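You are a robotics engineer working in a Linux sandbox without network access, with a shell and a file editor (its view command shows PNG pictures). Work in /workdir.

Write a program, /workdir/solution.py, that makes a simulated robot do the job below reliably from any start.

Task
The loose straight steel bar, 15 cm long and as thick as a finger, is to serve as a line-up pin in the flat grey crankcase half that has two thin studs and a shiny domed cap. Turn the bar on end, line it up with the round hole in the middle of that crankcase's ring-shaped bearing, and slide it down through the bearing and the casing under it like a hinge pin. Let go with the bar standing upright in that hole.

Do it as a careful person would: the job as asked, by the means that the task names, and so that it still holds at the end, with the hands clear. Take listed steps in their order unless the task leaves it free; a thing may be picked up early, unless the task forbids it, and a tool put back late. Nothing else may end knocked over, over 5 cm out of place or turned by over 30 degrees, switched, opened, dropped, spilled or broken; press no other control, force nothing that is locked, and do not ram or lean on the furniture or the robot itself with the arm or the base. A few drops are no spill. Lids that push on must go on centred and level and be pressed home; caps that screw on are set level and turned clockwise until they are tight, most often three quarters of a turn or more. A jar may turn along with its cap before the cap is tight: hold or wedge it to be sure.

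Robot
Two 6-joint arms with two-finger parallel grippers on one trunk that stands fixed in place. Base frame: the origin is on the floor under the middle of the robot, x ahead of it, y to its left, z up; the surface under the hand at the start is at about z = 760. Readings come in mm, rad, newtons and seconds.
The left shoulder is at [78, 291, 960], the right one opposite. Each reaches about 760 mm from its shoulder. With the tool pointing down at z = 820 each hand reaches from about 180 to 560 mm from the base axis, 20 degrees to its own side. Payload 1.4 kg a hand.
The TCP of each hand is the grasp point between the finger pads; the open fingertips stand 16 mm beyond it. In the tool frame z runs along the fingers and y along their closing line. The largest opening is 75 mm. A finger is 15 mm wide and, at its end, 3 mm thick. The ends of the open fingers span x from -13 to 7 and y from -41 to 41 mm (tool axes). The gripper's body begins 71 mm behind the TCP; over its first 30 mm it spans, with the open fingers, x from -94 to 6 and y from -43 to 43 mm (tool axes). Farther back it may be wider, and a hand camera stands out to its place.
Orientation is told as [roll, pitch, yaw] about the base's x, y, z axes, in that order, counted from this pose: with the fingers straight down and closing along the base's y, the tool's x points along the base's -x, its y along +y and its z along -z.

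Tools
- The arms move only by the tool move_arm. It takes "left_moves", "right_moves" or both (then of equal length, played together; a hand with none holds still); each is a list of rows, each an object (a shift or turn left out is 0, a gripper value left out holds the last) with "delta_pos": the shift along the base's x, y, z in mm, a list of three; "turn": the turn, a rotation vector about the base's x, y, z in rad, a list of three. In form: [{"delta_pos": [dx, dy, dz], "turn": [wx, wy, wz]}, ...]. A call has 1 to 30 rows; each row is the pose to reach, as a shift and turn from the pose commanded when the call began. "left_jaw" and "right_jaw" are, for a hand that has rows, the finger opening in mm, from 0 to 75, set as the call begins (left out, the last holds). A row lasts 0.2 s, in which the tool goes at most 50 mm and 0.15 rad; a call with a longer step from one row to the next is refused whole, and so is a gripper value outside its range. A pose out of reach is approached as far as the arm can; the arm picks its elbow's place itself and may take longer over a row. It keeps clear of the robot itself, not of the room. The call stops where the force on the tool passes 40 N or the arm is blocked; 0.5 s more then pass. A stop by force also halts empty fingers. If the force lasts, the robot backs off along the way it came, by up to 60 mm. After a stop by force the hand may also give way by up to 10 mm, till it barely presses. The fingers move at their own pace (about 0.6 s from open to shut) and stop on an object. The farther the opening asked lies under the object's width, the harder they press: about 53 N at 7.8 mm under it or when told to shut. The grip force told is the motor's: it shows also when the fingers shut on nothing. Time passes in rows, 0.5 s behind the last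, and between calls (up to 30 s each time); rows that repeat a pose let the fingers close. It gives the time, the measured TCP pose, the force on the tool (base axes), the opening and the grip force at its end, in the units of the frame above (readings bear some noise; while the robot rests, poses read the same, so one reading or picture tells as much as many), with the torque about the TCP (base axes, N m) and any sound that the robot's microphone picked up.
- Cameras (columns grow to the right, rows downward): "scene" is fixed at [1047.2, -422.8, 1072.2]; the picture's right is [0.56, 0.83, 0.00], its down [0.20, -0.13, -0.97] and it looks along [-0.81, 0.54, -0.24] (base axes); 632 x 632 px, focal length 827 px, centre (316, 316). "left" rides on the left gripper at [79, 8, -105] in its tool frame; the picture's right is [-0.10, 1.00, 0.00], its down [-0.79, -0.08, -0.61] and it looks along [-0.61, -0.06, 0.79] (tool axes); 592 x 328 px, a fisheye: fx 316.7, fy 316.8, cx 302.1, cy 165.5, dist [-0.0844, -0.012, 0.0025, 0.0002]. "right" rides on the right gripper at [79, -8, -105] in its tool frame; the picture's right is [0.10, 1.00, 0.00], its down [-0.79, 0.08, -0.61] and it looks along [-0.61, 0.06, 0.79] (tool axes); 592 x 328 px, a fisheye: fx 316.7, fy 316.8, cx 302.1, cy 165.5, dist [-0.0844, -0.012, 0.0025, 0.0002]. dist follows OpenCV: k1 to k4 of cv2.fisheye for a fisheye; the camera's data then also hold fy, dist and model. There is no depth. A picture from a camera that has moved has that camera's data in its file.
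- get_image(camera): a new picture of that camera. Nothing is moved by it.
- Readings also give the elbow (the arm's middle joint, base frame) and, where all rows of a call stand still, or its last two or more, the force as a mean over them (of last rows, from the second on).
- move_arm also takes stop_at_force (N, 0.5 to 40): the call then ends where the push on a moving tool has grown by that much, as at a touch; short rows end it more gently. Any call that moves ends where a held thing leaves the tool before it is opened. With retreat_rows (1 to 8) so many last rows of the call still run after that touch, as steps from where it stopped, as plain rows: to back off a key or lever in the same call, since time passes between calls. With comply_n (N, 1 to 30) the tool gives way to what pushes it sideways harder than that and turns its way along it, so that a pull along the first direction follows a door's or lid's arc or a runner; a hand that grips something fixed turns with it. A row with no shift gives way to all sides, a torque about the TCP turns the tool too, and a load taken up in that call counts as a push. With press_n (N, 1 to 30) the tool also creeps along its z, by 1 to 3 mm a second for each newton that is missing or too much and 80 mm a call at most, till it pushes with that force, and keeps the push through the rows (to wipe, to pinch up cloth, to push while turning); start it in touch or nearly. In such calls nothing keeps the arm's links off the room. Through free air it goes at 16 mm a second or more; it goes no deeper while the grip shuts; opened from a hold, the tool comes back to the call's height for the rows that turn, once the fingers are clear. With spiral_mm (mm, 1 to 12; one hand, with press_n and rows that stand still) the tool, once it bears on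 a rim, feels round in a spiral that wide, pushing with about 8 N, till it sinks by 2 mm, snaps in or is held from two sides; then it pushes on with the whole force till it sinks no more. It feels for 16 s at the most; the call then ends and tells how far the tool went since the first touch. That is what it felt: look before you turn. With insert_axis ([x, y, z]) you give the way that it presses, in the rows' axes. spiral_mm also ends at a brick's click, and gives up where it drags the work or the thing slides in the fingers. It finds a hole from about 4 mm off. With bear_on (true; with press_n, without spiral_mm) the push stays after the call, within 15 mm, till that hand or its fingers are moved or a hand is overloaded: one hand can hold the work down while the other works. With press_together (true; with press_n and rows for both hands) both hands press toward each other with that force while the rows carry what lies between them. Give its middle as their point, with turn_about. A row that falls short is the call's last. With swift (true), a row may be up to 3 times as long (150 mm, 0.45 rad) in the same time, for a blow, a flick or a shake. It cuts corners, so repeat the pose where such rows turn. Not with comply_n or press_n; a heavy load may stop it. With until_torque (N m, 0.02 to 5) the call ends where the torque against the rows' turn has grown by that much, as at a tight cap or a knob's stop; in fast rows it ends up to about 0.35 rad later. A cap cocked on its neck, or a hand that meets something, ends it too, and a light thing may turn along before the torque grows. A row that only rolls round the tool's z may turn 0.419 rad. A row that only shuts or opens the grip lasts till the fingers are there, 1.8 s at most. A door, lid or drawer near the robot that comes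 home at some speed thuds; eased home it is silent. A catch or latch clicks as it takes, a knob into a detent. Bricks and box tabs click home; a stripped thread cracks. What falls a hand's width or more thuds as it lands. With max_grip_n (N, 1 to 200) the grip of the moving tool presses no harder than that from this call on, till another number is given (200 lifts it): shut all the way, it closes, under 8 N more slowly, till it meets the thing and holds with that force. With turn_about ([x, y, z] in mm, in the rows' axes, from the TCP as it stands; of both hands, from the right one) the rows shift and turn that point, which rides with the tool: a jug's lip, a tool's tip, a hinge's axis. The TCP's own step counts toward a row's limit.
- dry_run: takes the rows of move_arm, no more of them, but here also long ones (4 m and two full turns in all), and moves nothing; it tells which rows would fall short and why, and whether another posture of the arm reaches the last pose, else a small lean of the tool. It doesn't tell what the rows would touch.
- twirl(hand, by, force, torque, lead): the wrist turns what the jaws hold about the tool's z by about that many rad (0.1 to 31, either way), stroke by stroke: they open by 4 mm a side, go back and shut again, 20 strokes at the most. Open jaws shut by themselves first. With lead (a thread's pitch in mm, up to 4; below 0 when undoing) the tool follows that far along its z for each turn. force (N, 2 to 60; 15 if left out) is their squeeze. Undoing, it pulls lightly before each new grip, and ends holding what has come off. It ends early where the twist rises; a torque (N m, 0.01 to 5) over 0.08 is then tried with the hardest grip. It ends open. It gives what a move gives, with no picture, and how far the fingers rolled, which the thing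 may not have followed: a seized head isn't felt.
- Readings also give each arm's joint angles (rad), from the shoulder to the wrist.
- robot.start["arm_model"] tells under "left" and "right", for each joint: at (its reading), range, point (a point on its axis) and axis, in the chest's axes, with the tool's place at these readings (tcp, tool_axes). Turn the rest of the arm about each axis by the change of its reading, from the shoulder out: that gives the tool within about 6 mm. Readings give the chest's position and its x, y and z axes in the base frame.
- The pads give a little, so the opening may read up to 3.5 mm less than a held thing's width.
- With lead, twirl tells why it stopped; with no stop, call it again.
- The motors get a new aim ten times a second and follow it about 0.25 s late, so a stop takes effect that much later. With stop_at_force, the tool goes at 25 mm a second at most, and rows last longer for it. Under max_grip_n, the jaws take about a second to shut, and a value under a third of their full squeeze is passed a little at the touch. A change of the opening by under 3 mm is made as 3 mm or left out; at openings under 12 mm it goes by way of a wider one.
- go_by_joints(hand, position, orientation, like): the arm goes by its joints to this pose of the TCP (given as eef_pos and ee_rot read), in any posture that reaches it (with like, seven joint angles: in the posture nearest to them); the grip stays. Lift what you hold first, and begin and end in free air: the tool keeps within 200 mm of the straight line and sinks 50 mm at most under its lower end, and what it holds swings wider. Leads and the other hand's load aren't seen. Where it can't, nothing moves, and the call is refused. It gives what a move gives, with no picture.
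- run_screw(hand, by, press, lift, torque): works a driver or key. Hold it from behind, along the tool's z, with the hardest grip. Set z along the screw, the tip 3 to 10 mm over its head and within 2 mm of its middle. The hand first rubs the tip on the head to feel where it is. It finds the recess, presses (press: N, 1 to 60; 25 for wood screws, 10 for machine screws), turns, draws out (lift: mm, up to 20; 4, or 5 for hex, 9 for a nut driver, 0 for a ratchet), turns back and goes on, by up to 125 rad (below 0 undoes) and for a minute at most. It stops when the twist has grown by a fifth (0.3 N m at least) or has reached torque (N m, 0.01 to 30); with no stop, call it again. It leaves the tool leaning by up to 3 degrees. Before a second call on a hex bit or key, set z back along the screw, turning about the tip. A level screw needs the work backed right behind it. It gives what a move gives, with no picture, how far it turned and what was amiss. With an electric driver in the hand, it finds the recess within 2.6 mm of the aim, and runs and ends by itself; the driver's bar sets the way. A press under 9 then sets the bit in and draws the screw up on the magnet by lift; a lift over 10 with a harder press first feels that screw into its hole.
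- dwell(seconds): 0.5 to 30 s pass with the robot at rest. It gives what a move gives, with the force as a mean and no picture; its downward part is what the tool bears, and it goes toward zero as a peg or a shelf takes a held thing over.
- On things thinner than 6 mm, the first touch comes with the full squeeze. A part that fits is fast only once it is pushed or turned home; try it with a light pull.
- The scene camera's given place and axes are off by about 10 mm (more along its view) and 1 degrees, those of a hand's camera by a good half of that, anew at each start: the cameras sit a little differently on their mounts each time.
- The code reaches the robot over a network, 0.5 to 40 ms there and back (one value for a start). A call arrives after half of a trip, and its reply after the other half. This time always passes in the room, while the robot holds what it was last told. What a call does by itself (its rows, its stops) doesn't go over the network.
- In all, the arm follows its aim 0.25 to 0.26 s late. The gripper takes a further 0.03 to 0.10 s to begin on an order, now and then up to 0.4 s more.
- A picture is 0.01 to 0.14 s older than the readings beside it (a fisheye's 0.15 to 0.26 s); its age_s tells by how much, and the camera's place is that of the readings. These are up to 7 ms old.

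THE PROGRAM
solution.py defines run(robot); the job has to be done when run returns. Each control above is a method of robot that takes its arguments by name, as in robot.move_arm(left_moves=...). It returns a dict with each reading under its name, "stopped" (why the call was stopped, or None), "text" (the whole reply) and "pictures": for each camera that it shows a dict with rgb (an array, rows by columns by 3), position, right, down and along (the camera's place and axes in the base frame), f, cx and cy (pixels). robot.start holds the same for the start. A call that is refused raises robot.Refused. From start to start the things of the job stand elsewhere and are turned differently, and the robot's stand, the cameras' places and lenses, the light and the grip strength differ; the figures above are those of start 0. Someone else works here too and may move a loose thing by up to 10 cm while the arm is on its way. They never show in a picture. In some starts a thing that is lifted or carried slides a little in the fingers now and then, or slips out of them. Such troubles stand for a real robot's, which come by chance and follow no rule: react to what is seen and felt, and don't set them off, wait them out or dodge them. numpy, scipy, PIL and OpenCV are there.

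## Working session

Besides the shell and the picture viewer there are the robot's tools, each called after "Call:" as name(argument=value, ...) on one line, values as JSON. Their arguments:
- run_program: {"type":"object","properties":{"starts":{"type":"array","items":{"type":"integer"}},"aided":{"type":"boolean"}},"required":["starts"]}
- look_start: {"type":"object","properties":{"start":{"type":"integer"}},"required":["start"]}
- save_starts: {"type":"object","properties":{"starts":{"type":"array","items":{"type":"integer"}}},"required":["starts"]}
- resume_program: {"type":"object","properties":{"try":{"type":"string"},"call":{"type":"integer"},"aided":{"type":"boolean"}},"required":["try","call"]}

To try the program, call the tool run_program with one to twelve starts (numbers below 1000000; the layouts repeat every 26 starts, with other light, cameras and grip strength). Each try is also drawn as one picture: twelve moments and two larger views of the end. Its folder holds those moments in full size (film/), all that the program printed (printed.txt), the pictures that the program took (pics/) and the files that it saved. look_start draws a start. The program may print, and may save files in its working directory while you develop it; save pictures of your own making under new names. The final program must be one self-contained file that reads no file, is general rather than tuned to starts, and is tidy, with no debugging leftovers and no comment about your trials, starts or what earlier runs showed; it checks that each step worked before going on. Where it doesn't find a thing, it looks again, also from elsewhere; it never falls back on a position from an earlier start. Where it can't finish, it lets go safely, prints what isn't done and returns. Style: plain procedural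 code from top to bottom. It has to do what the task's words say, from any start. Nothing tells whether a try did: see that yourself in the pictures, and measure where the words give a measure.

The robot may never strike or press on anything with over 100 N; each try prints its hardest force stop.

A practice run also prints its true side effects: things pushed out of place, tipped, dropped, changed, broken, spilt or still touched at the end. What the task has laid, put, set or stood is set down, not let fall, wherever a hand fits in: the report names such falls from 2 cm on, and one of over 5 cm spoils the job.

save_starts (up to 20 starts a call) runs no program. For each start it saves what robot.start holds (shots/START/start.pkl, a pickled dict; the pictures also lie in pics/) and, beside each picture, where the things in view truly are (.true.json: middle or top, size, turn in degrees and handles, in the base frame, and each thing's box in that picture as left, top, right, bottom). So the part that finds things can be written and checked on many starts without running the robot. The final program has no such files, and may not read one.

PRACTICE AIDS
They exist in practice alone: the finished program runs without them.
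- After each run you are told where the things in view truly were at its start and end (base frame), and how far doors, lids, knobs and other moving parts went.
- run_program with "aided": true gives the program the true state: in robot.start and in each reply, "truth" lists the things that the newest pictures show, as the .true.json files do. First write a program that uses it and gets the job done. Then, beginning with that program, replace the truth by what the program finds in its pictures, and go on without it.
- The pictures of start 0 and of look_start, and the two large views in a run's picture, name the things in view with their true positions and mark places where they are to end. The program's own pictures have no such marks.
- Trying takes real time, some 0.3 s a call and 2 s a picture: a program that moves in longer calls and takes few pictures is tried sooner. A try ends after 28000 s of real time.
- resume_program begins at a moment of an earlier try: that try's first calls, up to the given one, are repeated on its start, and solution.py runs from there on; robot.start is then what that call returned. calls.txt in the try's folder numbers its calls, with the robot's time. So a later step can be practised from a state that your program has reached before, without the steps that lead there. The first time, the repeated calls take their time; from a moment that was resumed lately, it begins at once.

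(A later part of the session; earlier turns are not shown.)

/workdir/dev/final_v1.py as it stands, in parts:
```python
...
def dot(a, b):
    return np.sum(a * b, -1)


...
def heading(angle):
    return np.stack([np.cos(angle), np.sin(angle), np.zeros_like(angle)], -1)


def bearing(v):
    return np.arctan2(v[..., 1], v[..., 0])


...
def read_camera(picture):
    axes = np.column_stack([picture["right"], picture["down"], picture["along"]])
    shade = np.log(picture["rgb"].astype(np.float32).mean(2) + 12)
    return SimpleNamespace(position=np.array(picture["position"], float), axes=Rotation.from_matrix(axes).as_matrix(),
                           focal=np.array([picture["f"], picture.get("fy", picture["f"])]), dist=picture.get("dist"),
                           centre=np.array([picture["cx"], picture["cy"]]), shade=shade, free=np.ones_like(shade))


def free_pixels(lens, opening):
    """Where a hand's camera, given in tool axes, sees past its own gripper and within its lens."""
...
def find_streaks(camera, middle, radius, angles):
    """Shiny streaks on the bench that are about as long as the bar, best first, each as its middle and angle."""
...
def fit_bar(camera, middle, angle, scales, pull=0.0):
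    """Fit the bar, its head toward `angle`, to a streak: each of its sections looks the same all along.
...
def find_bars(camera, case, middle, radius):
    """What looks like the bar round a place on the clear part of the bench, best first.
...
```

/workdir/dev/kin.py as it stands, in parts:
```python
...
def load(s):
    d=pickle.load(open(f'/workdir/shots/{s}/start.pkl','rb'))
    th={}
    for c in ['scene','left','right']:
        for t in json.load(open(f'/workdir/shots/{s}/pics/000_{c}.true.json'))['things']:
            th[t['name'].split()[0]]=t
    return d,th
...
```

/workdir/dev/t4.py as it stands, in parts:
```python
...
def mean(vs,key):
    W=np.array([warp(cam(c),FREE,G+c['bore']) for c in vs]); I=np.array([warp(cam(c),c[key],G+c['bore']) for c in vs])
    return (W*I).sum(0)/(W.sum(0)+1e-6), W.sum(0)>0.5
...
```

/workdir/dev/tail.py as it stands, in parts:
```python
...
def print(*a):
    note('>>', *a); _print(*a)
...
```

Call:
run_program(starts=[208,209,210,211,212,213,214,215,216,217,218,219])

```text
start 208: the program ran to its end; ended at 117 s after 63 calls; force stops 0; side effects: none; picture: runs/024_start208/film.png
truly, at the start (base frame, mm): extension bar middle [360.0, 18.0, 769.0], turned 149.0 degrees; stator seat on the outer side of the flywheel side top [657.0, -7.0, 777.0], turned -90.0 degrees; domed hub cap middle [652.0, -112.0, 798.0], turned -90.0 degrees; gear cluster middle [680.0, 250.0, 805.0], turned -90.0 degrees; flywheel side crankcase middle [630.0, -50.0, 789.0], turned -90.0 degrees
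truly, at the end (base frame, mm): extension bar middle [658.0, -6.0, 835.0], turned -148.0 degrees; stator seat on the outer side of the flywheel side top [657.0, -7.0, 777.0], turned -90.0 degrees; gear cluster middle [680.0, 250.0, 805.0], turned -90.0 degrees
truly, parts that move: selector wheel turns from -36 (shut) to 36 (open) degrees: 0 at the start, 0 to 0 on the way, 0 at the end; roller lever turns from 0 (shut) to 18 (open) degrees: 0.1 at the start, 0.1 to 0.1 on the way, 0.1 at the end
Over the bore: 12.9 mm off its middle, leaning 4.1 degrees.
Over the bore: 3.6 mm off its middle, leaning 0.5 degrees.
Let go: 2.1 mm off the bore's middle, leaning 1.2 degrees.
Done: the bar stands upright in the bore.

start 209: the program ran to its end; ended at 159 s after 99 calls; force stops 0; side effects: none; picture: runs/024_start209/film.png
truly, at the start (base frame, mm): extension bar middle [438.0, 223.0, 769.0], turned 85.0 degrees; stator seat on the outer side of the flywheel side top [657.0, -57.0, 777.0], turned -90.0 degrees; spark plug middle [400.0, 700.0, 810.0], turned -70.0 degrees; cylinder head middle [400.0, 700.0, 782.0], turned -70.0 degrees; domed hub cap middle [652.0, -162.0, 798.0], turned -90.0 degrees
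truly, at the end (base frame, mm): extension bar middle [658.0, -57.0, 835.0], turned 141.0 degrees; domed hub cap middle [652.0, -162.0, 798.0], turned -90.0 degrees; gear cluster middle [680.0, 200.0, 805.0], turned -90.0 degrees
truly, parts that move: selector wheel turns from -36 (shut) to 36 (open) degrees: 0 at the start, 0 to 0 on the way, 0 at the end; roller lever turns from 0 (shut) to 18 (open) degrees: 0.1 at the start, 0.1 to 0.1 on the way, 0.1 at the end
The bar has slipped out; looking for it again.
The bar has slipped out; looking for it again.
Over the bore: 10.7 mm off its middle, leaning 6.5 degrees.
Over the bore: 1.5 mm off its middle, leaning 0.5 degrees.
Let go: 2.2 mm off the bore's middle, leaning 0.0 degrees.
Done: the bar stands upright in the bore.

start 210: the program ran to its end; ended at 156 s after 91 calls; force stops 0; side effects: none; picture: runs/024_start210/film.png
truly, at the start (base frame, mm): extension bar middle [461.0, 104.0, 769.0], turned -37.0 degrees; stator seat on the outer side of the flywheel side top [607.0, -107.0, 777.0], turned -90.0 degrees; gear cluster middle [630.0, 150.0, 805.0], turned -90.0 degrees; domed hub cap middle [602.0, -212.0, 798.0], turned -90.0 degrees; flywheel side crankcase middle [580.0, -150.0, 789.0], turned -90.0 degrees; steel strap middle [677.0, -219.0, 819.0], turned -45.0 degrees
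truly, at the end (base frame, mm): extension bar middle [608.0, -106.0, 835.0], turned 57.0 degrees; stator seat on the outer side of the flywheel side top [607.0, -107.0, 777.0], turned -90.0 degrees; spark plug middle [350.0, 650.0, 810.0], turned -70.0 degrees; cylinder head middle [350.0, 650.0, 782.0], turned -70.0 degrees; domed hub cap middle [602.0, -212.0, 798.0], turned -90.0 degrees; gear cluster middle [630.0, 150.0, 805.0], turned -90.0 degrees; steel strap middle [677.0, -219.0, 819.0], turned -45.0 degrees; flywheel side crankcase middle [580.0, -150.0, 789.0], turned -90.0 degrees
truly, parts that move: roller lever turns from 0 (shut) to 18 (open) degrees: 0.1 at the start, 0.1 to 0.1 on the way, 0.1 at the end; selector wheel turns from -36 (shut) to 36 (open) degrees: 0 at the start, 0 to 0 on the way, 0 at the end
Laying the bar so that it can be taken by its thin end.
Over the bore: 4.8 mm off its middle, leaning 2.8 degrees.
Let go: 1.3 mm off the bore's middle, leaning 1.2 degrees.
Done: the bar stands upright in the bore.

start 211: the program ran to its end; ended at 111 s after 61 calls; force stops 0; side effects: none; picture: runs/024_start211/film.png
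truly, at the start (base frame, mm): extension bar middle [364.0, 151.0, 769.0], turned 16.0 degrees; stator seat on the outer side of the flywheel side top [657.0, -57.0, 777.0], turned -90.0 degrees; domed hub cap middle [652.0, -162.0, 798.0], turned -90.0 degrees; gear cluster middle [680.0, 200.0, 805.0], turned -90.0 degrees; flywheel side crankcase middle [630.0, -100.0, 789.0], turned -90.0 degrees
truly, at the end (base frame, mm): extension bar middle [659.0, -59.0, 835.0], turned -127.0 degrees; domed hub cap middle [652.0, -162.0, 798.0], turned -90.0 degrees; gear cluster middle [680.0, 200.0, 805.0], turned -90.0 degrees
truly, parts that move: selector wheel turns from -36 (shut) to 36 (open) degrees: 0 at the start, 0 to 0 on the way, 0 at the end; roller lever turns from 0 (shut) to 18 (open) degrees: 0.1 at the start, 0.1 to 0.1 on the way, 0.1 at the end
The bar couldn't be picked up there; looking for it again.
Over the bore: 3.8 mm off its middle, leaning 1.6 degrees.
Let go: 8.5 mm off the bore's middle, leaning 3.5 degrees.
Done: the bar stands upright in the bore.

start 212: the program ran to its end; ended at 132 s after 69 calls; force stops 0; side effects: none; picture: runs/024_start212/film.png
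truly, at the start (base frame, mm): extension bar middle [287.0, 124.0, 769.0], turned 128.0 degrees; stator seat on the outer side of the flywheel side top [607.0, -57.0, 777.0], turned -90.0 degrees; domed hub cap middle [602.0, -162.0, 798.0], turned -90.0 degrees; flywheel side crankcase middle [580.0, -100.0, 789.0], turned -90.0 degrees; gear cluster middle [630.0, 200.0, 805.0], turned -90.0 degrees; steel strap middle [677.0, -169.0, 819.0], turned -45.0 degrees
truly, at the end (base frame, mm): extension bar middle [609.0, -56.0, 835.0], turned -109.0 degrees; stator seat on the outer side of the flywheel side top [607.0, -57.0, 777.0], turned -90.0 degrees; domed hub cap middle [602.0, -162.0, 798.0], turned -90.0 degrees; gear cluster middle [630.0, 200.0, 805.0], turned -90.0 degrees; steel strap middle [677.0, -169.0, 819.0], turned -45.0 degrees
truly, parts that move: selector wheel turns from -36 (shut) to 36 (open) degrees: 0 at the start, 0 to 0 on the way, 0 at the end
The bar couldn't be picked up there; looking for it again.
Over the bore: 27.6 mm off its middle, leaning 5.7 degrees.
Over the bore: 4.2 mm off its middle, leaning 0.2 degrees.
Let go: 3.7 mm off the bore's middle, leaning 1.2 degrees.
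Done: the bar stands upright in the bore.

start 213: the program ran to its end; ended at 139 s after 81 calls; force stops 0; side effects: none; picture: runs/024_start213/film.png
truly, at the start (base frame, mm): extension bar middle [313.0, 129.0, 769.0], turned 72.0 degrees; stator seat on the outer side of the flywheel side top [607.0, -57.0, 777.0], turned -90.0 degrees; domed hub cap middle [602.0, -162.0, 798.0], turned -90.0 degrees; flywheel side crankcase middle [580.0, -100.0, 789.0], turned -90.0 degrees; steel strap middle [677.0, -169.0, 819.0], turned -45.0 degrees; gear cluster middle [630.0, 200.0, 805.0], turned -90.0 degrees
truly, at the end (base frame, mm): extension bar middle [608.0, -56.0, 835.0], turned 135.0 degrees; stator seat on the outer side of the flywheel side top [607.0, -57.0, 777.0], turned -90.0 degrees; domed hub cap middle [602.0, -162.0, 798.0], turned -90.0 degrees; spark plug middle [350.0, 700.0, 810.0], turned -70.0 degrees; cylinder head middle [350.0, 700.0, 782.0], turned -70.0 degrees; gear cluster middle [630.0, 200.0, 805.0], turned -90.0 degrees; steel strap middle [677.0, -169.0, 819.0], turned -45.0 degrees
truly, parts that move: selector wheel turns from -36 (shut) to 36 (open) degrees: 0 at the start, 0 to 0 on the way, 0 at the end; lever roller turns from 0 (shut) to 360 (open) degrees: 0.1 at the start, 0.1 to 0.1 on the way, 0.1 at the end; roller lever turns from 0 (shut) to 18 (open) degrees: 0.1 at the start, 0.1 to 0.1 on the way, 0.1 at the end
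The bar has slipped out; looking for it again.
Over the bore: 23.7 mm off its middle, leaning 3.5 degrees.
Over the bore: 2.6 mm off its middle, leaning 0.7 degrees.
Let go: 2.2 mm off the bore's middle, leaning 0.0 degrees.
Done: the bar stands upright in the bore.

start 214: the program ran to its end; ended at 184 s after 116 calls; force stops 0; side effects: none; picture: runs/024_start214/film.png
truly, at the start (base frame, mm): extension bar middle [434.0, 237.0, 769.0], turned 147.0 degrees; stator seat on the outer side of the flywheel side top [707.0, -7.0, 777.0], turned -90.0 degrees; gear cluster middle [730.0, 250.0, 805.0], turned -90.0 degrees
truly, at the end (base frame, mm): extension bar middle [707.0, -5.0, 835.0], turned 144.0 degrees
truly, parts that move: selector wheel turns from -36 (shut) to 36 (open) degrees: 0 at the start, 0 to 0 on the way, 0 at the end; roller lever turns from 0 (shut) to 18 (open) degrees: 0.1 at the start, 0.1 to 0.1 on the way, 0.1 at the end
Laying the bar so that it can be taken by its thin end.
The bar has slipped out; looking for it again.
Over the bore: 10.1 mm off its middle, leaning 3.8 degrees.
Over the bore: 2.9 mm off its middle, leaning 0.9 degrees.
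Let go: 1.4 mm off the bore's middle, leaning 0.0 degrees.
Done: the bar stands upright in the bore.

start 215: the program ran to its end; ended at 119 s after 64 calls; force stops 0; side effects: none; picture: runs/024_start215/film.png
truly, at the start (base frame, mm): extension bar middle [396.0, 58.0, 769.0], turned 126.0 degrees; domed hub cap middle [652.0, -162.0, 798.0], turned -90.0 degrees; flywheel side crankcase middle [630.0, -100.0, 789.0], turned -90.0 degrees; steel strap middle [727.0, -169.0, 819.0], turned -45.0 degrees; gear cluster middle [680.0, 200.0, 805.0], turned -90.0 degrees
truly, at the end (base frame, mm): extension bar middle [660.0, -58.0, 835.0], turned -149.0 degrees; stator seat on the outer side of the flywheel side top [657.0, -57.0, 777.0], turned -90.0 degrees; domed hub cap middle [652.0, -162.0, 798.0], turned -90.0 degrees; gear cluster middle [680.0, 200.0, 805.0], turned -90.0 degrees
truly, parts that move: selector wheel turns from -36 (shut) to 36 (open) degrees: 0 at the start, 0 to 0 on the way, 0 at the end; lever roller turns from 0 (shut) to 360 (open) degrees: 0.1 at the start, 0.1 to 0.1 on the way, 0.1 at the end; roller lever turns from 0 (shut) to 18 (open) degrees: 0.1 at the start, 0.1 to 0.1 on the way, 0.1 at the end
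Over the bore: 15.1 mm off its middle, leaning 2.2 degrees.
Over the bore: 1.4 mm off its middle, leaning 1.5 degrees.
Let go: 4.0 mm off the bore's middle, leaning 0.0 degrees.
Done: the bar stands upright in the bore.

start 216: the program ran to its end; ended at 105 s after 56 calls; force stops 0; side effects: none; picture: runs/024_start216/film.png
truly, at the start (base frame, mm): extension bar middle [389.0, 29.0, 769.0], turned -152.0 degrees; spark plug middle [400.0, 700.0, 810.0], turned -70.0 degrees; cylinder head middle [400.0, 700.0, 782.0], turned -70.0 degrees; domed hub cap middle [652.0, -162.0, 798.0], turned -90.0 degrees; flywheel side crankcase middle [630.0, -100.0, 789.0], turned -90.0 degrees; steel strap middle [727.0, -169.0, 819.0], turned -45.0 degrees
truly, at the end (base frame, mm): extension bar middle [660.0, -56.0, 835.0], turned 158.0 degrees; domed hub cap middle [652.0, -162.0, 798.0], turned -90.0 degrees; gear cluster middle [680.0, 200.0, 805.0], turned -90.0 degrees
truly, parts that move: selector wheel turns from -36 (shut) to 36 (open) degrees: 0 at the start, 0 to 0 on the way, 0 at the end; roller lever turns from 0 (shut) to 18 (open) degrees: 0.1 at the start, 0.1 to 0.1 on the way, 0.1 at the end
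Over the bore: 7.9 mm off its middle, leaning 2.2 degrees.
Over the bore: 1.5 mm off its middle, leaning 0.5 degrees.
Let go: 4.4 mm off the bore's middle, leaning 0.7 degrees.
Done: the bar stands upright in the bore.

start 217: the program ran to its end; ended at 172 s after 97 calls; force stops 0; side effects: none; picture: runs/024_start217/film.png
truly, at the start (base frame, mm): extension bar middle [315.0, 61.0, 769.0], turned -142.0 degrees; stator seat on the outer side of the flywheel side top [607.0, -107.0, 777.0], turned -90.0 degrees; domed hub cap middle [602.0, -212.0, 798.0], turned -90.0 degrees; flywheel side crankcase middle [580.0, -150.0, 789.0], turned -90.0 degrees; gear cluster middle [630.0, 150.0, 805.0], turned -90.0 degrees; steel strap middle [677.0, -219.0, 819.0], turned -45.0 degrees
truly, at the end (base frame, mm): extension bar middle [611.0, -110.0, 835.0], turned -49.0 degrees; stator seat on the outer side of the flywheel side top [607.0, -107.0, 777.0], turned -90.0 degrees; spark plug middle [350.0, 650.0, 810.0], turned -70.0 degrees; cylinder head middle [350.0, 650.0, 782.0], turned -70.0 degrees; domed hub cap middle [602.0, -212.0, 798.0], turned -90.0 degrees; gear cluster middle [630.0, 150.0, 805.0], turned -90.0 degrees; steel strap middle [677.0, -219.0, 819.0], turned -45.0 degrees; flywheel side crankcase middle [580.0, -150.0, 789.0], turned -90.0 degrees
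truly, parts that move: selector wheel turns from -36 (shut) to 36 (open) degrees: 0 at the start, 0 to 0 on the way, 0 at the end; lever roller turns from 0 (shut) to 360 (open) degrees: 0.1 at the start, 0.1 to 0.1 on the way, 0.1 at the end; roller lever turns from 0 (shut) to 18 (open) degrees: 0.1 at the start, 0.1 to 0.1 on the way, 0.1 at the end
The bar couldn't be picked up there; looking for it again.
Laying the bar so that it can be taken by its thin end.
Over the bore: 21.1 mm off its middle, leaning 0.8 degrees.
Over the bore: 1.6 mm off its middle, leaning 1.3 degrees.
Let go: 3.0 mm off the bore's middle, leaning 0.0 degrees.
Done: the bar stands upright in the bore.

start 218: the program ran to its end; ended at 106 s after 61 calls; force stops 0; side effects: none; picture: runs/024_start218/film.png
truly, at the start (base frame, mm): extension bar middle [492.0, 102.0, 769.0], turned -116.0 degrees; stator seat on the outer side of the flywheel side top [657.0, -107.0, 777.0], turned -90.0 degrees; spark plug middle [400.0, 650.0, 810.0], turned -70.0 degrees; cylinder head middle [400.0, 650.0, 782.0], turned -70.0 degrees; domed hub cap middle [652.0, -212.0, 798.0], turned -90.0 degrees; flywheel side crankcase middle [630.0, -150.0, 789.0], turned -90.0 degrees; steel strap middle [727.0, -219.0, 819.0], turned -45.0 degrees
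truly, at the end (base frame, mm): extension bar middle [657.0, -105.0, 835.0], turned 148.0 degrees; stator seat on the outer side of the flywheel side top [657.0, -107.0, 777.0], turned -90.0 degrees; domed hub cap middle [652.0, -212.0, 798.0], turned -90.0 degrees
truly, parts that move: lever roller turns from 0 (shut) to 360 (open) degrees: 0.1 at the start, 0.1 to 0.1 on the way, 0.1 at the end; roller lever turns from 0 (shut) to 18 (open) degrees: 0.1 at the start, 0.1 to 0.1 on the way, 0.1 at the end; selector wheel turns from -36 (shut) to 36 (open) degrees: 0 at the start, 0 to 0 on the way, 0 at the end
Over the bore: 11.0 mm off its middle, leaning 9.0 degrees.
Over the bore: 2.6 mm off its middle, leaning 0.9 degrees.
Let go: 1.1 mm off the bore's middle, leaning 0.0 degrees.
Done: the bar stands upright in the bore.

start 219: the program ran to its end; ended at 308 s after 150 calls; force stops 0; side effects: none; picture: runs/024_start219/film.png
truly, at the start (base frame, mm): extension bar middle [405.0, 46.0, 769.0], turned -156.0 degrees; stator seat on the outer side of the flywheel side top [707.0, -107.0, 777.0], turned -90.0 degrees; gear cluster middle [730.0, 150.0, 805.0], turned -90.0 degrees
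truly, at the end (base frame, mm): extension bar middle [708.0, -108.0, 835.0], turned -173.0 degrees
truly, parts that move: lever roller turns from 0 (shut) to 360 (open) degrees: 0.1 at the start, 0.1 to 0.1 on the way, 0.1 at the end; selector wheel turns from -36 (shut) to 36 (open) degrees: 0 at the start, 0 to 0 on the way, 0 at the end; roller lever turns from 0 (shut) to 18 (open) degrees: 0.1 at the start, 0.1 to 0.1 on the way, 0.1 at the end
The bar couldn't be picked up there; looking for it again.
The bar couldn't be picked up there; looking for it again.
The bar couldn't be picked up there; looking for it again.
The bar couldn't be picked up there; looking for it again.
The bar couldn't be picked up there; looking for it again.
Laying the bar so that it can be taken by its thin end.
Over the bore: 17.7 mm off its middle, leaning 5.8 degrees.
Over the bore: 5.8 mm off its middle, leaning 2.7 degrees.
Let go: 2.1 mm off the bore's middle, leaning 1.3 degrees.
Done: the bar stands upright in the bore.
```

```bash
cd /workdir && md5sum solution.py dev/final_v1.py && ls runs/024_start219 runs/024_start219/pics && cut -c1-170 runs/024_start219/calls.txt | head -110
```

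```text
47064d06c67a7cc1ad998075794cd01e  solution.py
47064d06c67a7cc1ad998075794cd01e  dev/final_v1.py
runs/024_start219:
calls.txt
film
film.png
pics
printed.txt
solution.py

runs/024_start219/pics:
000_left.json
000_left.png
000_right.json
000_right.png
000_scene.json
000_scene.png
004_right.json
004_right.png
008_left.json
008_left.png
010_left.json
010_left.png
015_left.json
015_left.png
032_left.json
032_left.png
036_right.json
036_right.png
041_right.json
041_right.png
046_left.json
046_left.png
050_right.json
050_right.png
057_left.json
057_left.png
061_left.json
061_left.png
065_right.json
065_right.png
070_right.json
070_right.png
075_left.json
075_left.png
079_right.json
079_right.png
085_left.json
085_left.png
089_left.json
089_left.png
093_right.json
093_right.png
098_right.json
098_right.png
124_right.json
124_right.png
126_right.json
126_right.png
132_right.json
132_right.png
149_left.json
149_left.png
152_left.json
152_left.png
155_left.json
155_left.png
157_left.json
157_left.png
159_left.json
159_left.png
162_left.json
162_left.png
176_left.json
176_left.png
178_left.json
178_left.png
1 3.4 s move_arm
2 6.1 s move_arm
3 6.1 s get_image
4 11.0 s move_arm
5 14.2 s move_arm
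6 14.2 s get_image
7 18.7 s move_arm
8 18.7 s get_image
9 24.5 s move_arm
10 26.1 s move_arm
11 27.0 s move_arm
12 27.0 s get_image
13 28.3 s move_arm
14 29.3 s move_arm
15 30.2 s move_arm
16 30.9 s move_arm
17 31.7 s move_arm
18 32.4 s move_arm
19 33.1 s move_arm
20 33.9 s move_arm
21 35.8 s move_arm
22 37.7 s move_arm
23 39.0 s move_arm
24 40.6 s move_arm
25 43.3 s move_arm
26 43.3 s get_image
27 49.5 s move_arm
28 54.0 s move_arm
29 54.1 s get_image
30 59.3 s move_arm
31 60.8 s move_arm
32 61.7 s move_arm
33 61.7 s get_image
34 63.5 s move_arm
35 67.2 s move_arm
36 71.7 s move_arm
37 71.7 s get_image
38 78.0 s move_arm
39 82.6 s move_arm
40 82.6 s get_image
41 88.4 s move_arm
42 92.5 s move_arm
43 94.0 s move_arm
44 95.0 s move_arm
45 95.0 s get_image
46 96.7 s move_arm
47 99.7 s move_arm
48 99.7 s get_image
49 105.8 s move_arm
50 110.4 s move_arm
51 110.4 s get_image
52 115.5 s move_arm
53 117.1 s move_arm
54 118.0 s move_arm
55 118.0 s get_image
56 119.8 s move_arm
57 123.5 s move_arm
58 128.0 s move_arm
59 128.0 s get_image
60 134.1 s move_arm
61 138.7 s move_arm
62 138.7 s get_image
63 144.5 s move_arm
64 148.8 s move_arm
65 150.4 s move_arm
66 151.3 s move_arm
67 151.3 s get_image
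68 153.1 s move_arm
69 156.0 s move_arm
70 156.0 s get_image
71 162.0 s move_arm
72 166.6 s move_arm
73 166.6 s get_image
74 171.8 s move_arm
75 173.3 s move_arm
76 174.2 s move_arm
77 174.2 s get_image
78 175.5 s move_arm
79 176.4 s move_arm
80 177.2 s move_arm
81 177.9 s move_arm
82 178.6 s move_arm
83 179.3 s move_arm
84 180.1 s move_arm
85 180.8 s move_arm
86 182.7 s move_arm
87 184.4 s move_arm
88 191.0 s move_arm
89 191.9 s move_arm
90 192.8 s move_arm
91 193.8 s move_arm
92 194.5 s move_arm
93 195.2 s move_arm
94 195.9 s move_arm
95 196.7 s move_arm
96 198.4 s move_arm
97 199.7 s move_arm
98 201.3 s move_arm
99 205.2 s move_arm
100 205.2 s get_image
101 210.4 s move_arm
102 210.4 s get_image
103 217.9 s move_arm
104 221.4 s move_arm
105 222.9 s move_arm
106 223.8 s move_arm
107 223.8 s get_image
108 225.2 s move_arm
109 226.1 s move_arm
110 226.8 s move_arm
```

View /workdir/runs/024_start219/film.png

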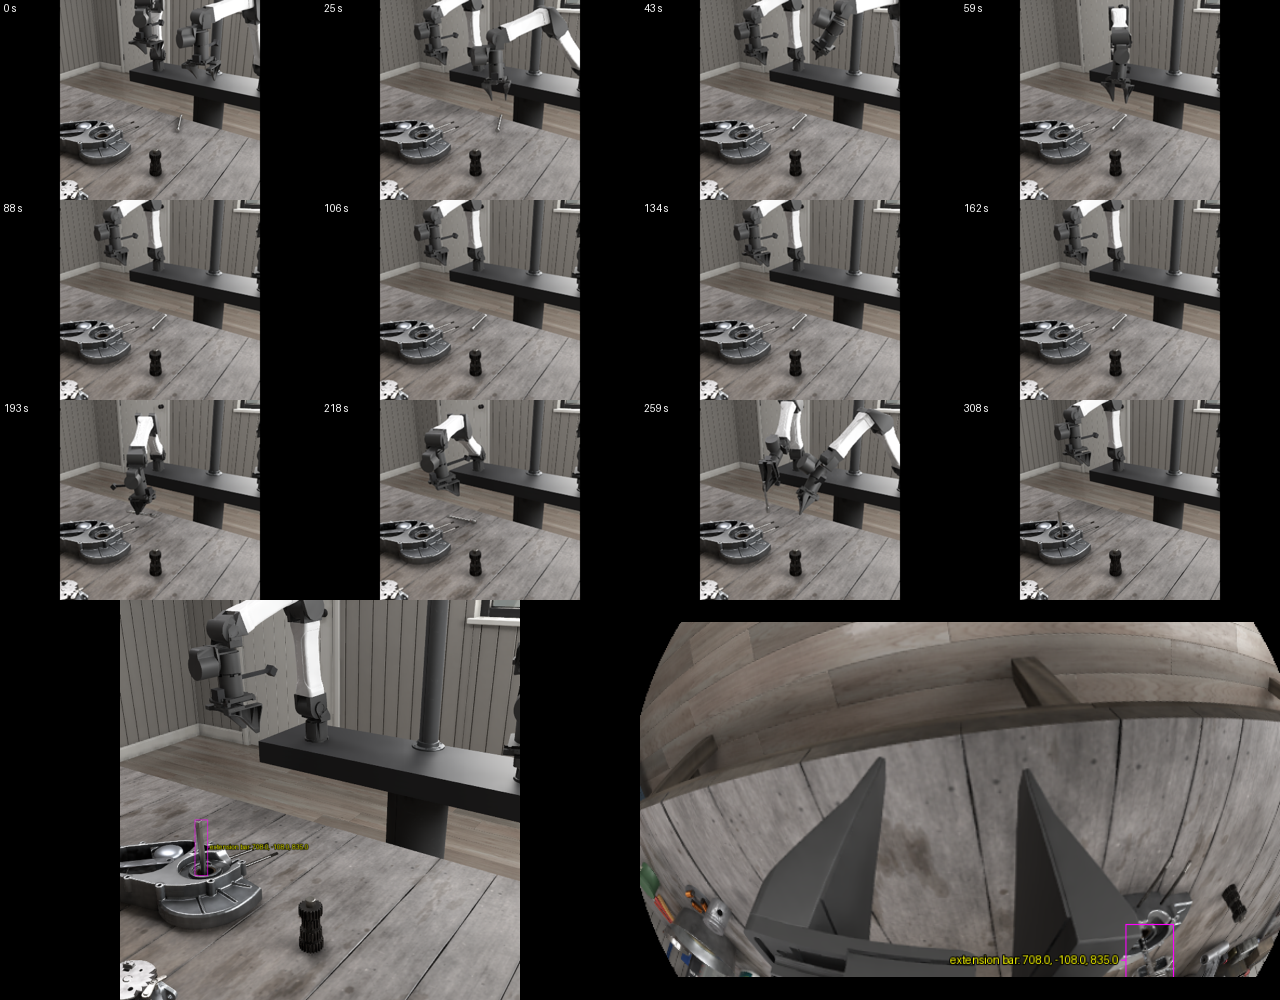

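View /workdir/runs/024_start211/film.png

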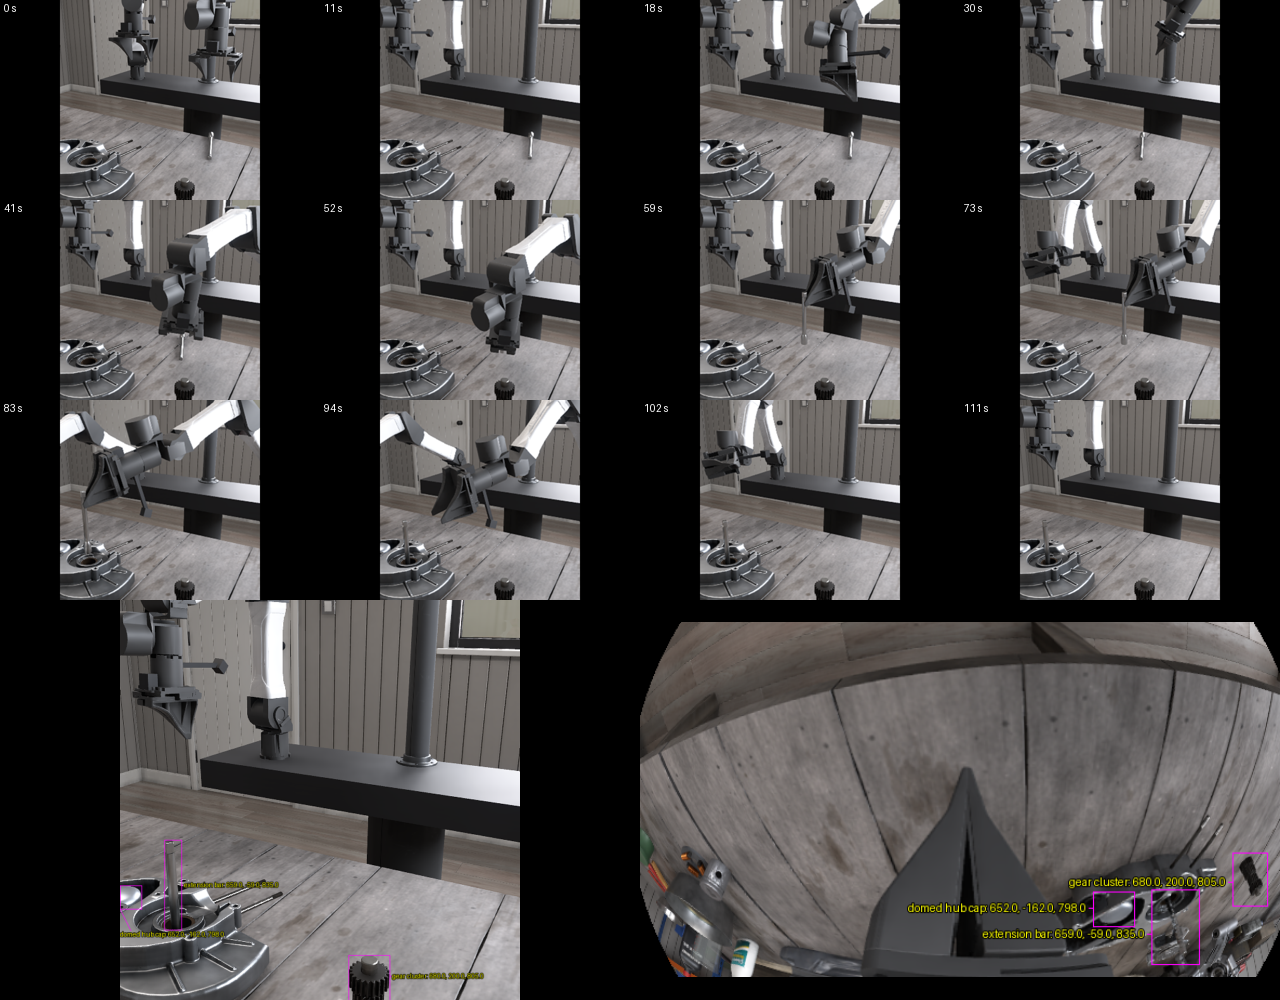

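```bash
cd /workdir && python3 - <<'P'
from PIL import Image, ImageDraw
d='runs/024_start219/pics/'
n=['015_left','036_right','041_right','057_left','070_right','085_left','093_right','098_right']
W=Image.new('RGB',(592*2,328*4))
for i,k in enumerate(n):
    im=Image.open(d+k+'.png').convert('RGB'); ImageDraw.Draw(im).text((5,5),k,fill=(255,255,0)); W.paste(im,((i%2)*592,(i//2)*328))
W.save('dev/v219.png')
P
cat runs/024_start219/pics/041_right.json
```

```text
{"position": [352.4, -47.8, 894.2], "right": [-0.3327, 0.9426, -0.0309], "down": [0.4498, 0.1874, 0.8732], "along": [0.8288, 0.2766, -0.4863], "f": 316.7, "cx": 302.1, "cy": 165.5, "fy": 316.8, "dist": [-0.0844, -0.012, 0.0025, 0.0002], "model": "fisheye", "age_s": 0.241}
```

View /workdir/dev/v219.png

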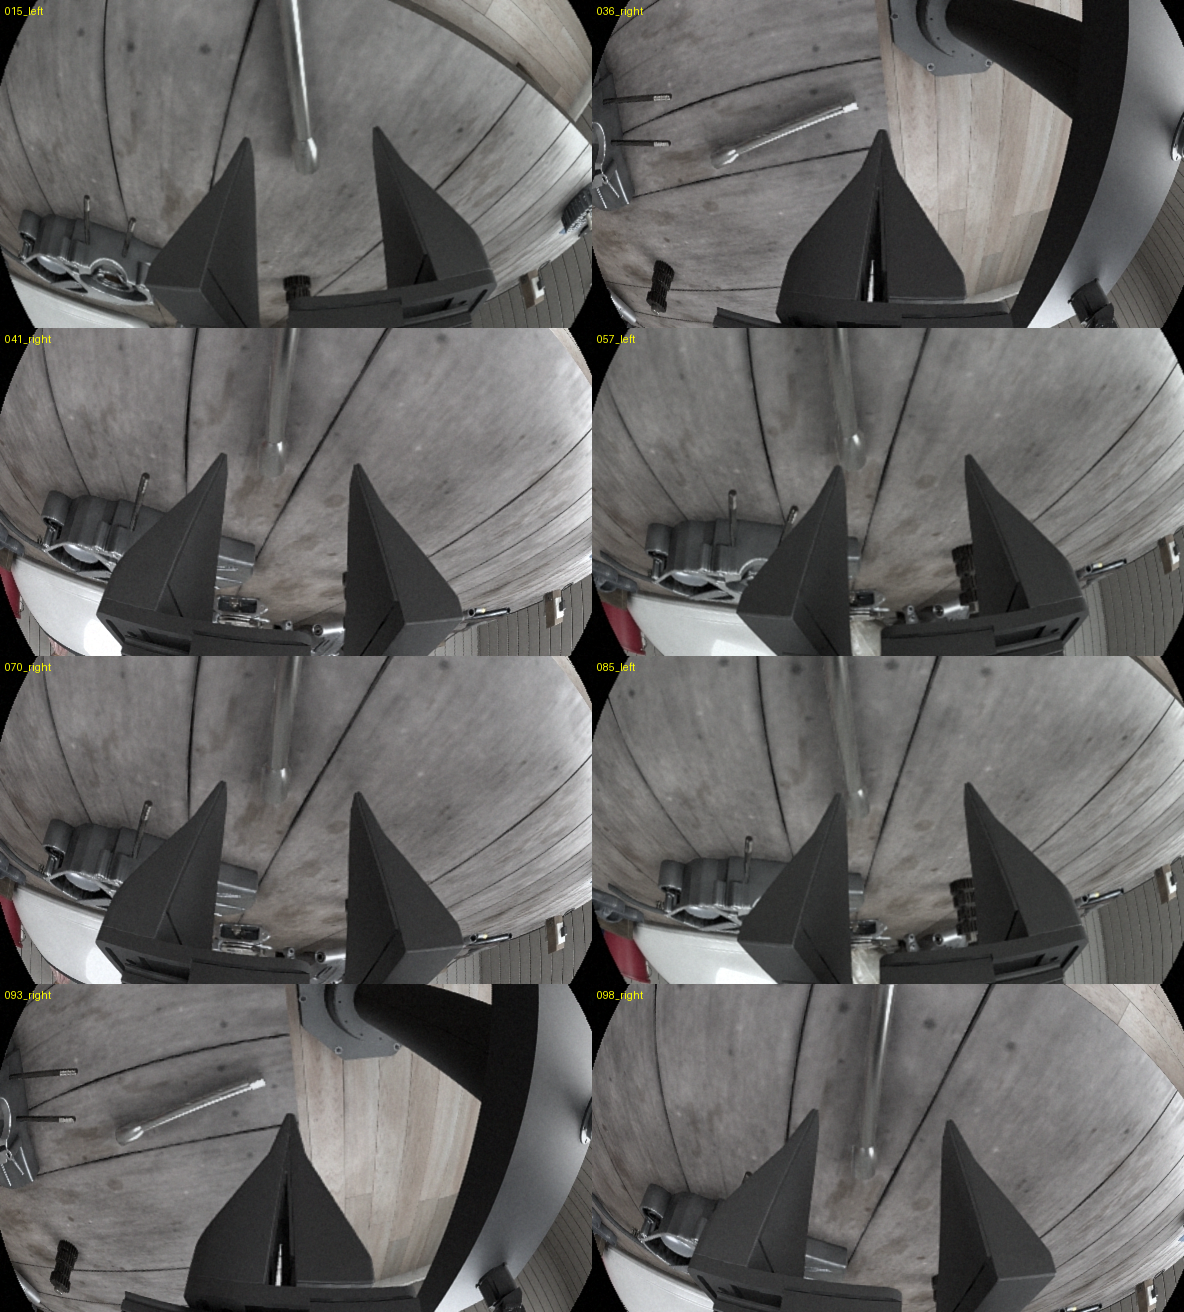

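```bash
cd /workdir && cat > dev/t50.py <<'P'
import sys, json, numpy as np
sys.path.insert(0,'/workdir/dev')
import importlib.util
spec=importlib.util.spec_from_file_location('s','/workdir/dev/final_v1.py'); s=importlib.util.module_from_spec(spec); spec.loader.exec_module(s)
from PIL import Image
from types import SimpleNamespace as N
d='/workdir/runs/024_start219/pics/'
def cam(k):
    j=json.load(open(d+k+'.json')); j['rgb']=np.array(Image.open(d+k+'.png').convert('RGB')); return s.read_camera(j)
def lens(hand,c):
    sg=1 if hand=='left' else -1
    ax=np.column_stack([[-0.10*sg,1,0],[-0.79,-0.08*sg,-0.61],[-0.61,-0.06*sg,0.79]])
    return N(**{**vars(c),'position':np.array([79,8*sg,-105.]),'axes':s.Rotation.from_matrix(ax).as_matrix()})
case=N(bore=np.array([707,-107,760.]),yaw=0.0)
c=cam('036_right'); c.free=s.free_pixels(lens('right',c),0)
b=s.find_bars(c,case,c.position,400)[0]; bar=b.ends; print(bar,b.likeness)
for k in ['041_right','057_left','070_right','085_left','098_right']:
    c=cam(k); c.free=s.free_pixels(lens(k[4:],c),55)
    angle=s.bearing(bar[0]-bar[1])
    st=s.find_streaks(c,bar.mean(0),60,angle+np.radians(np.arange(-16,17,4)))
    fits=[s.fit_bar(c,p+s.heading(w)*s.dot(bar.mean(0)-p,s.heading(w)),w,[1.0],pull=0.3) for p,w in st[:4]]
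    print(k,len(st),[(round(float(f.likeness),2),round(float(f.gain),2),np.round(f.ends.mean(0)-bar.mean(0))[:2].tolist()) for f in fits])
P
python3 dev/t50.py
```

```text
[[530.63400123   7.06562661 767.5       ]
 [385.08964229 -29.22265773 767.5       ]] 2.8300551921129227
041_right 76 [(0.45, 0.32, [-5.0, -14.0]), (0.44, 0.32, [-5.0, -14.0]), (0.51, 0.34, [-5.0, -14.0]), (0.5, 0.33, [-5.0, -13.0])]
057_left 67 [(0.72, 0.34, [6.0, -22.0]), (0.73, 0.34, [6.0, -22.0]), (0.67, 0.34, [5.0, -22.0]), (0.62, 0.34, [4.0, -22.0])]
070_right 74 [(0.79, 0.39, [11.0, -15.0]), (0.81, 0.39, [11.0, -15.0]), (0.79, 0.39, [11.0, -15.0]), (0.74, 0.39, [-4.0, -15.0])]
085_left 64 [(0.4, 0.28, [5.0, -26.0]), (0.4, 0.29, [6.0, -26.0]), (0.41, 0.29, [6.0, -26.0]), (0.38, 0.28, [1.0, -24.0])]
098_right 57 [(1.34, 0.62, [5.0, -12.0]), (1.34, 0.62, [5.0, -12.0]), (1.33, 0.62, [6.0, -12.0]), (1.4, 0.62, [-3.0, -13.0])]
```

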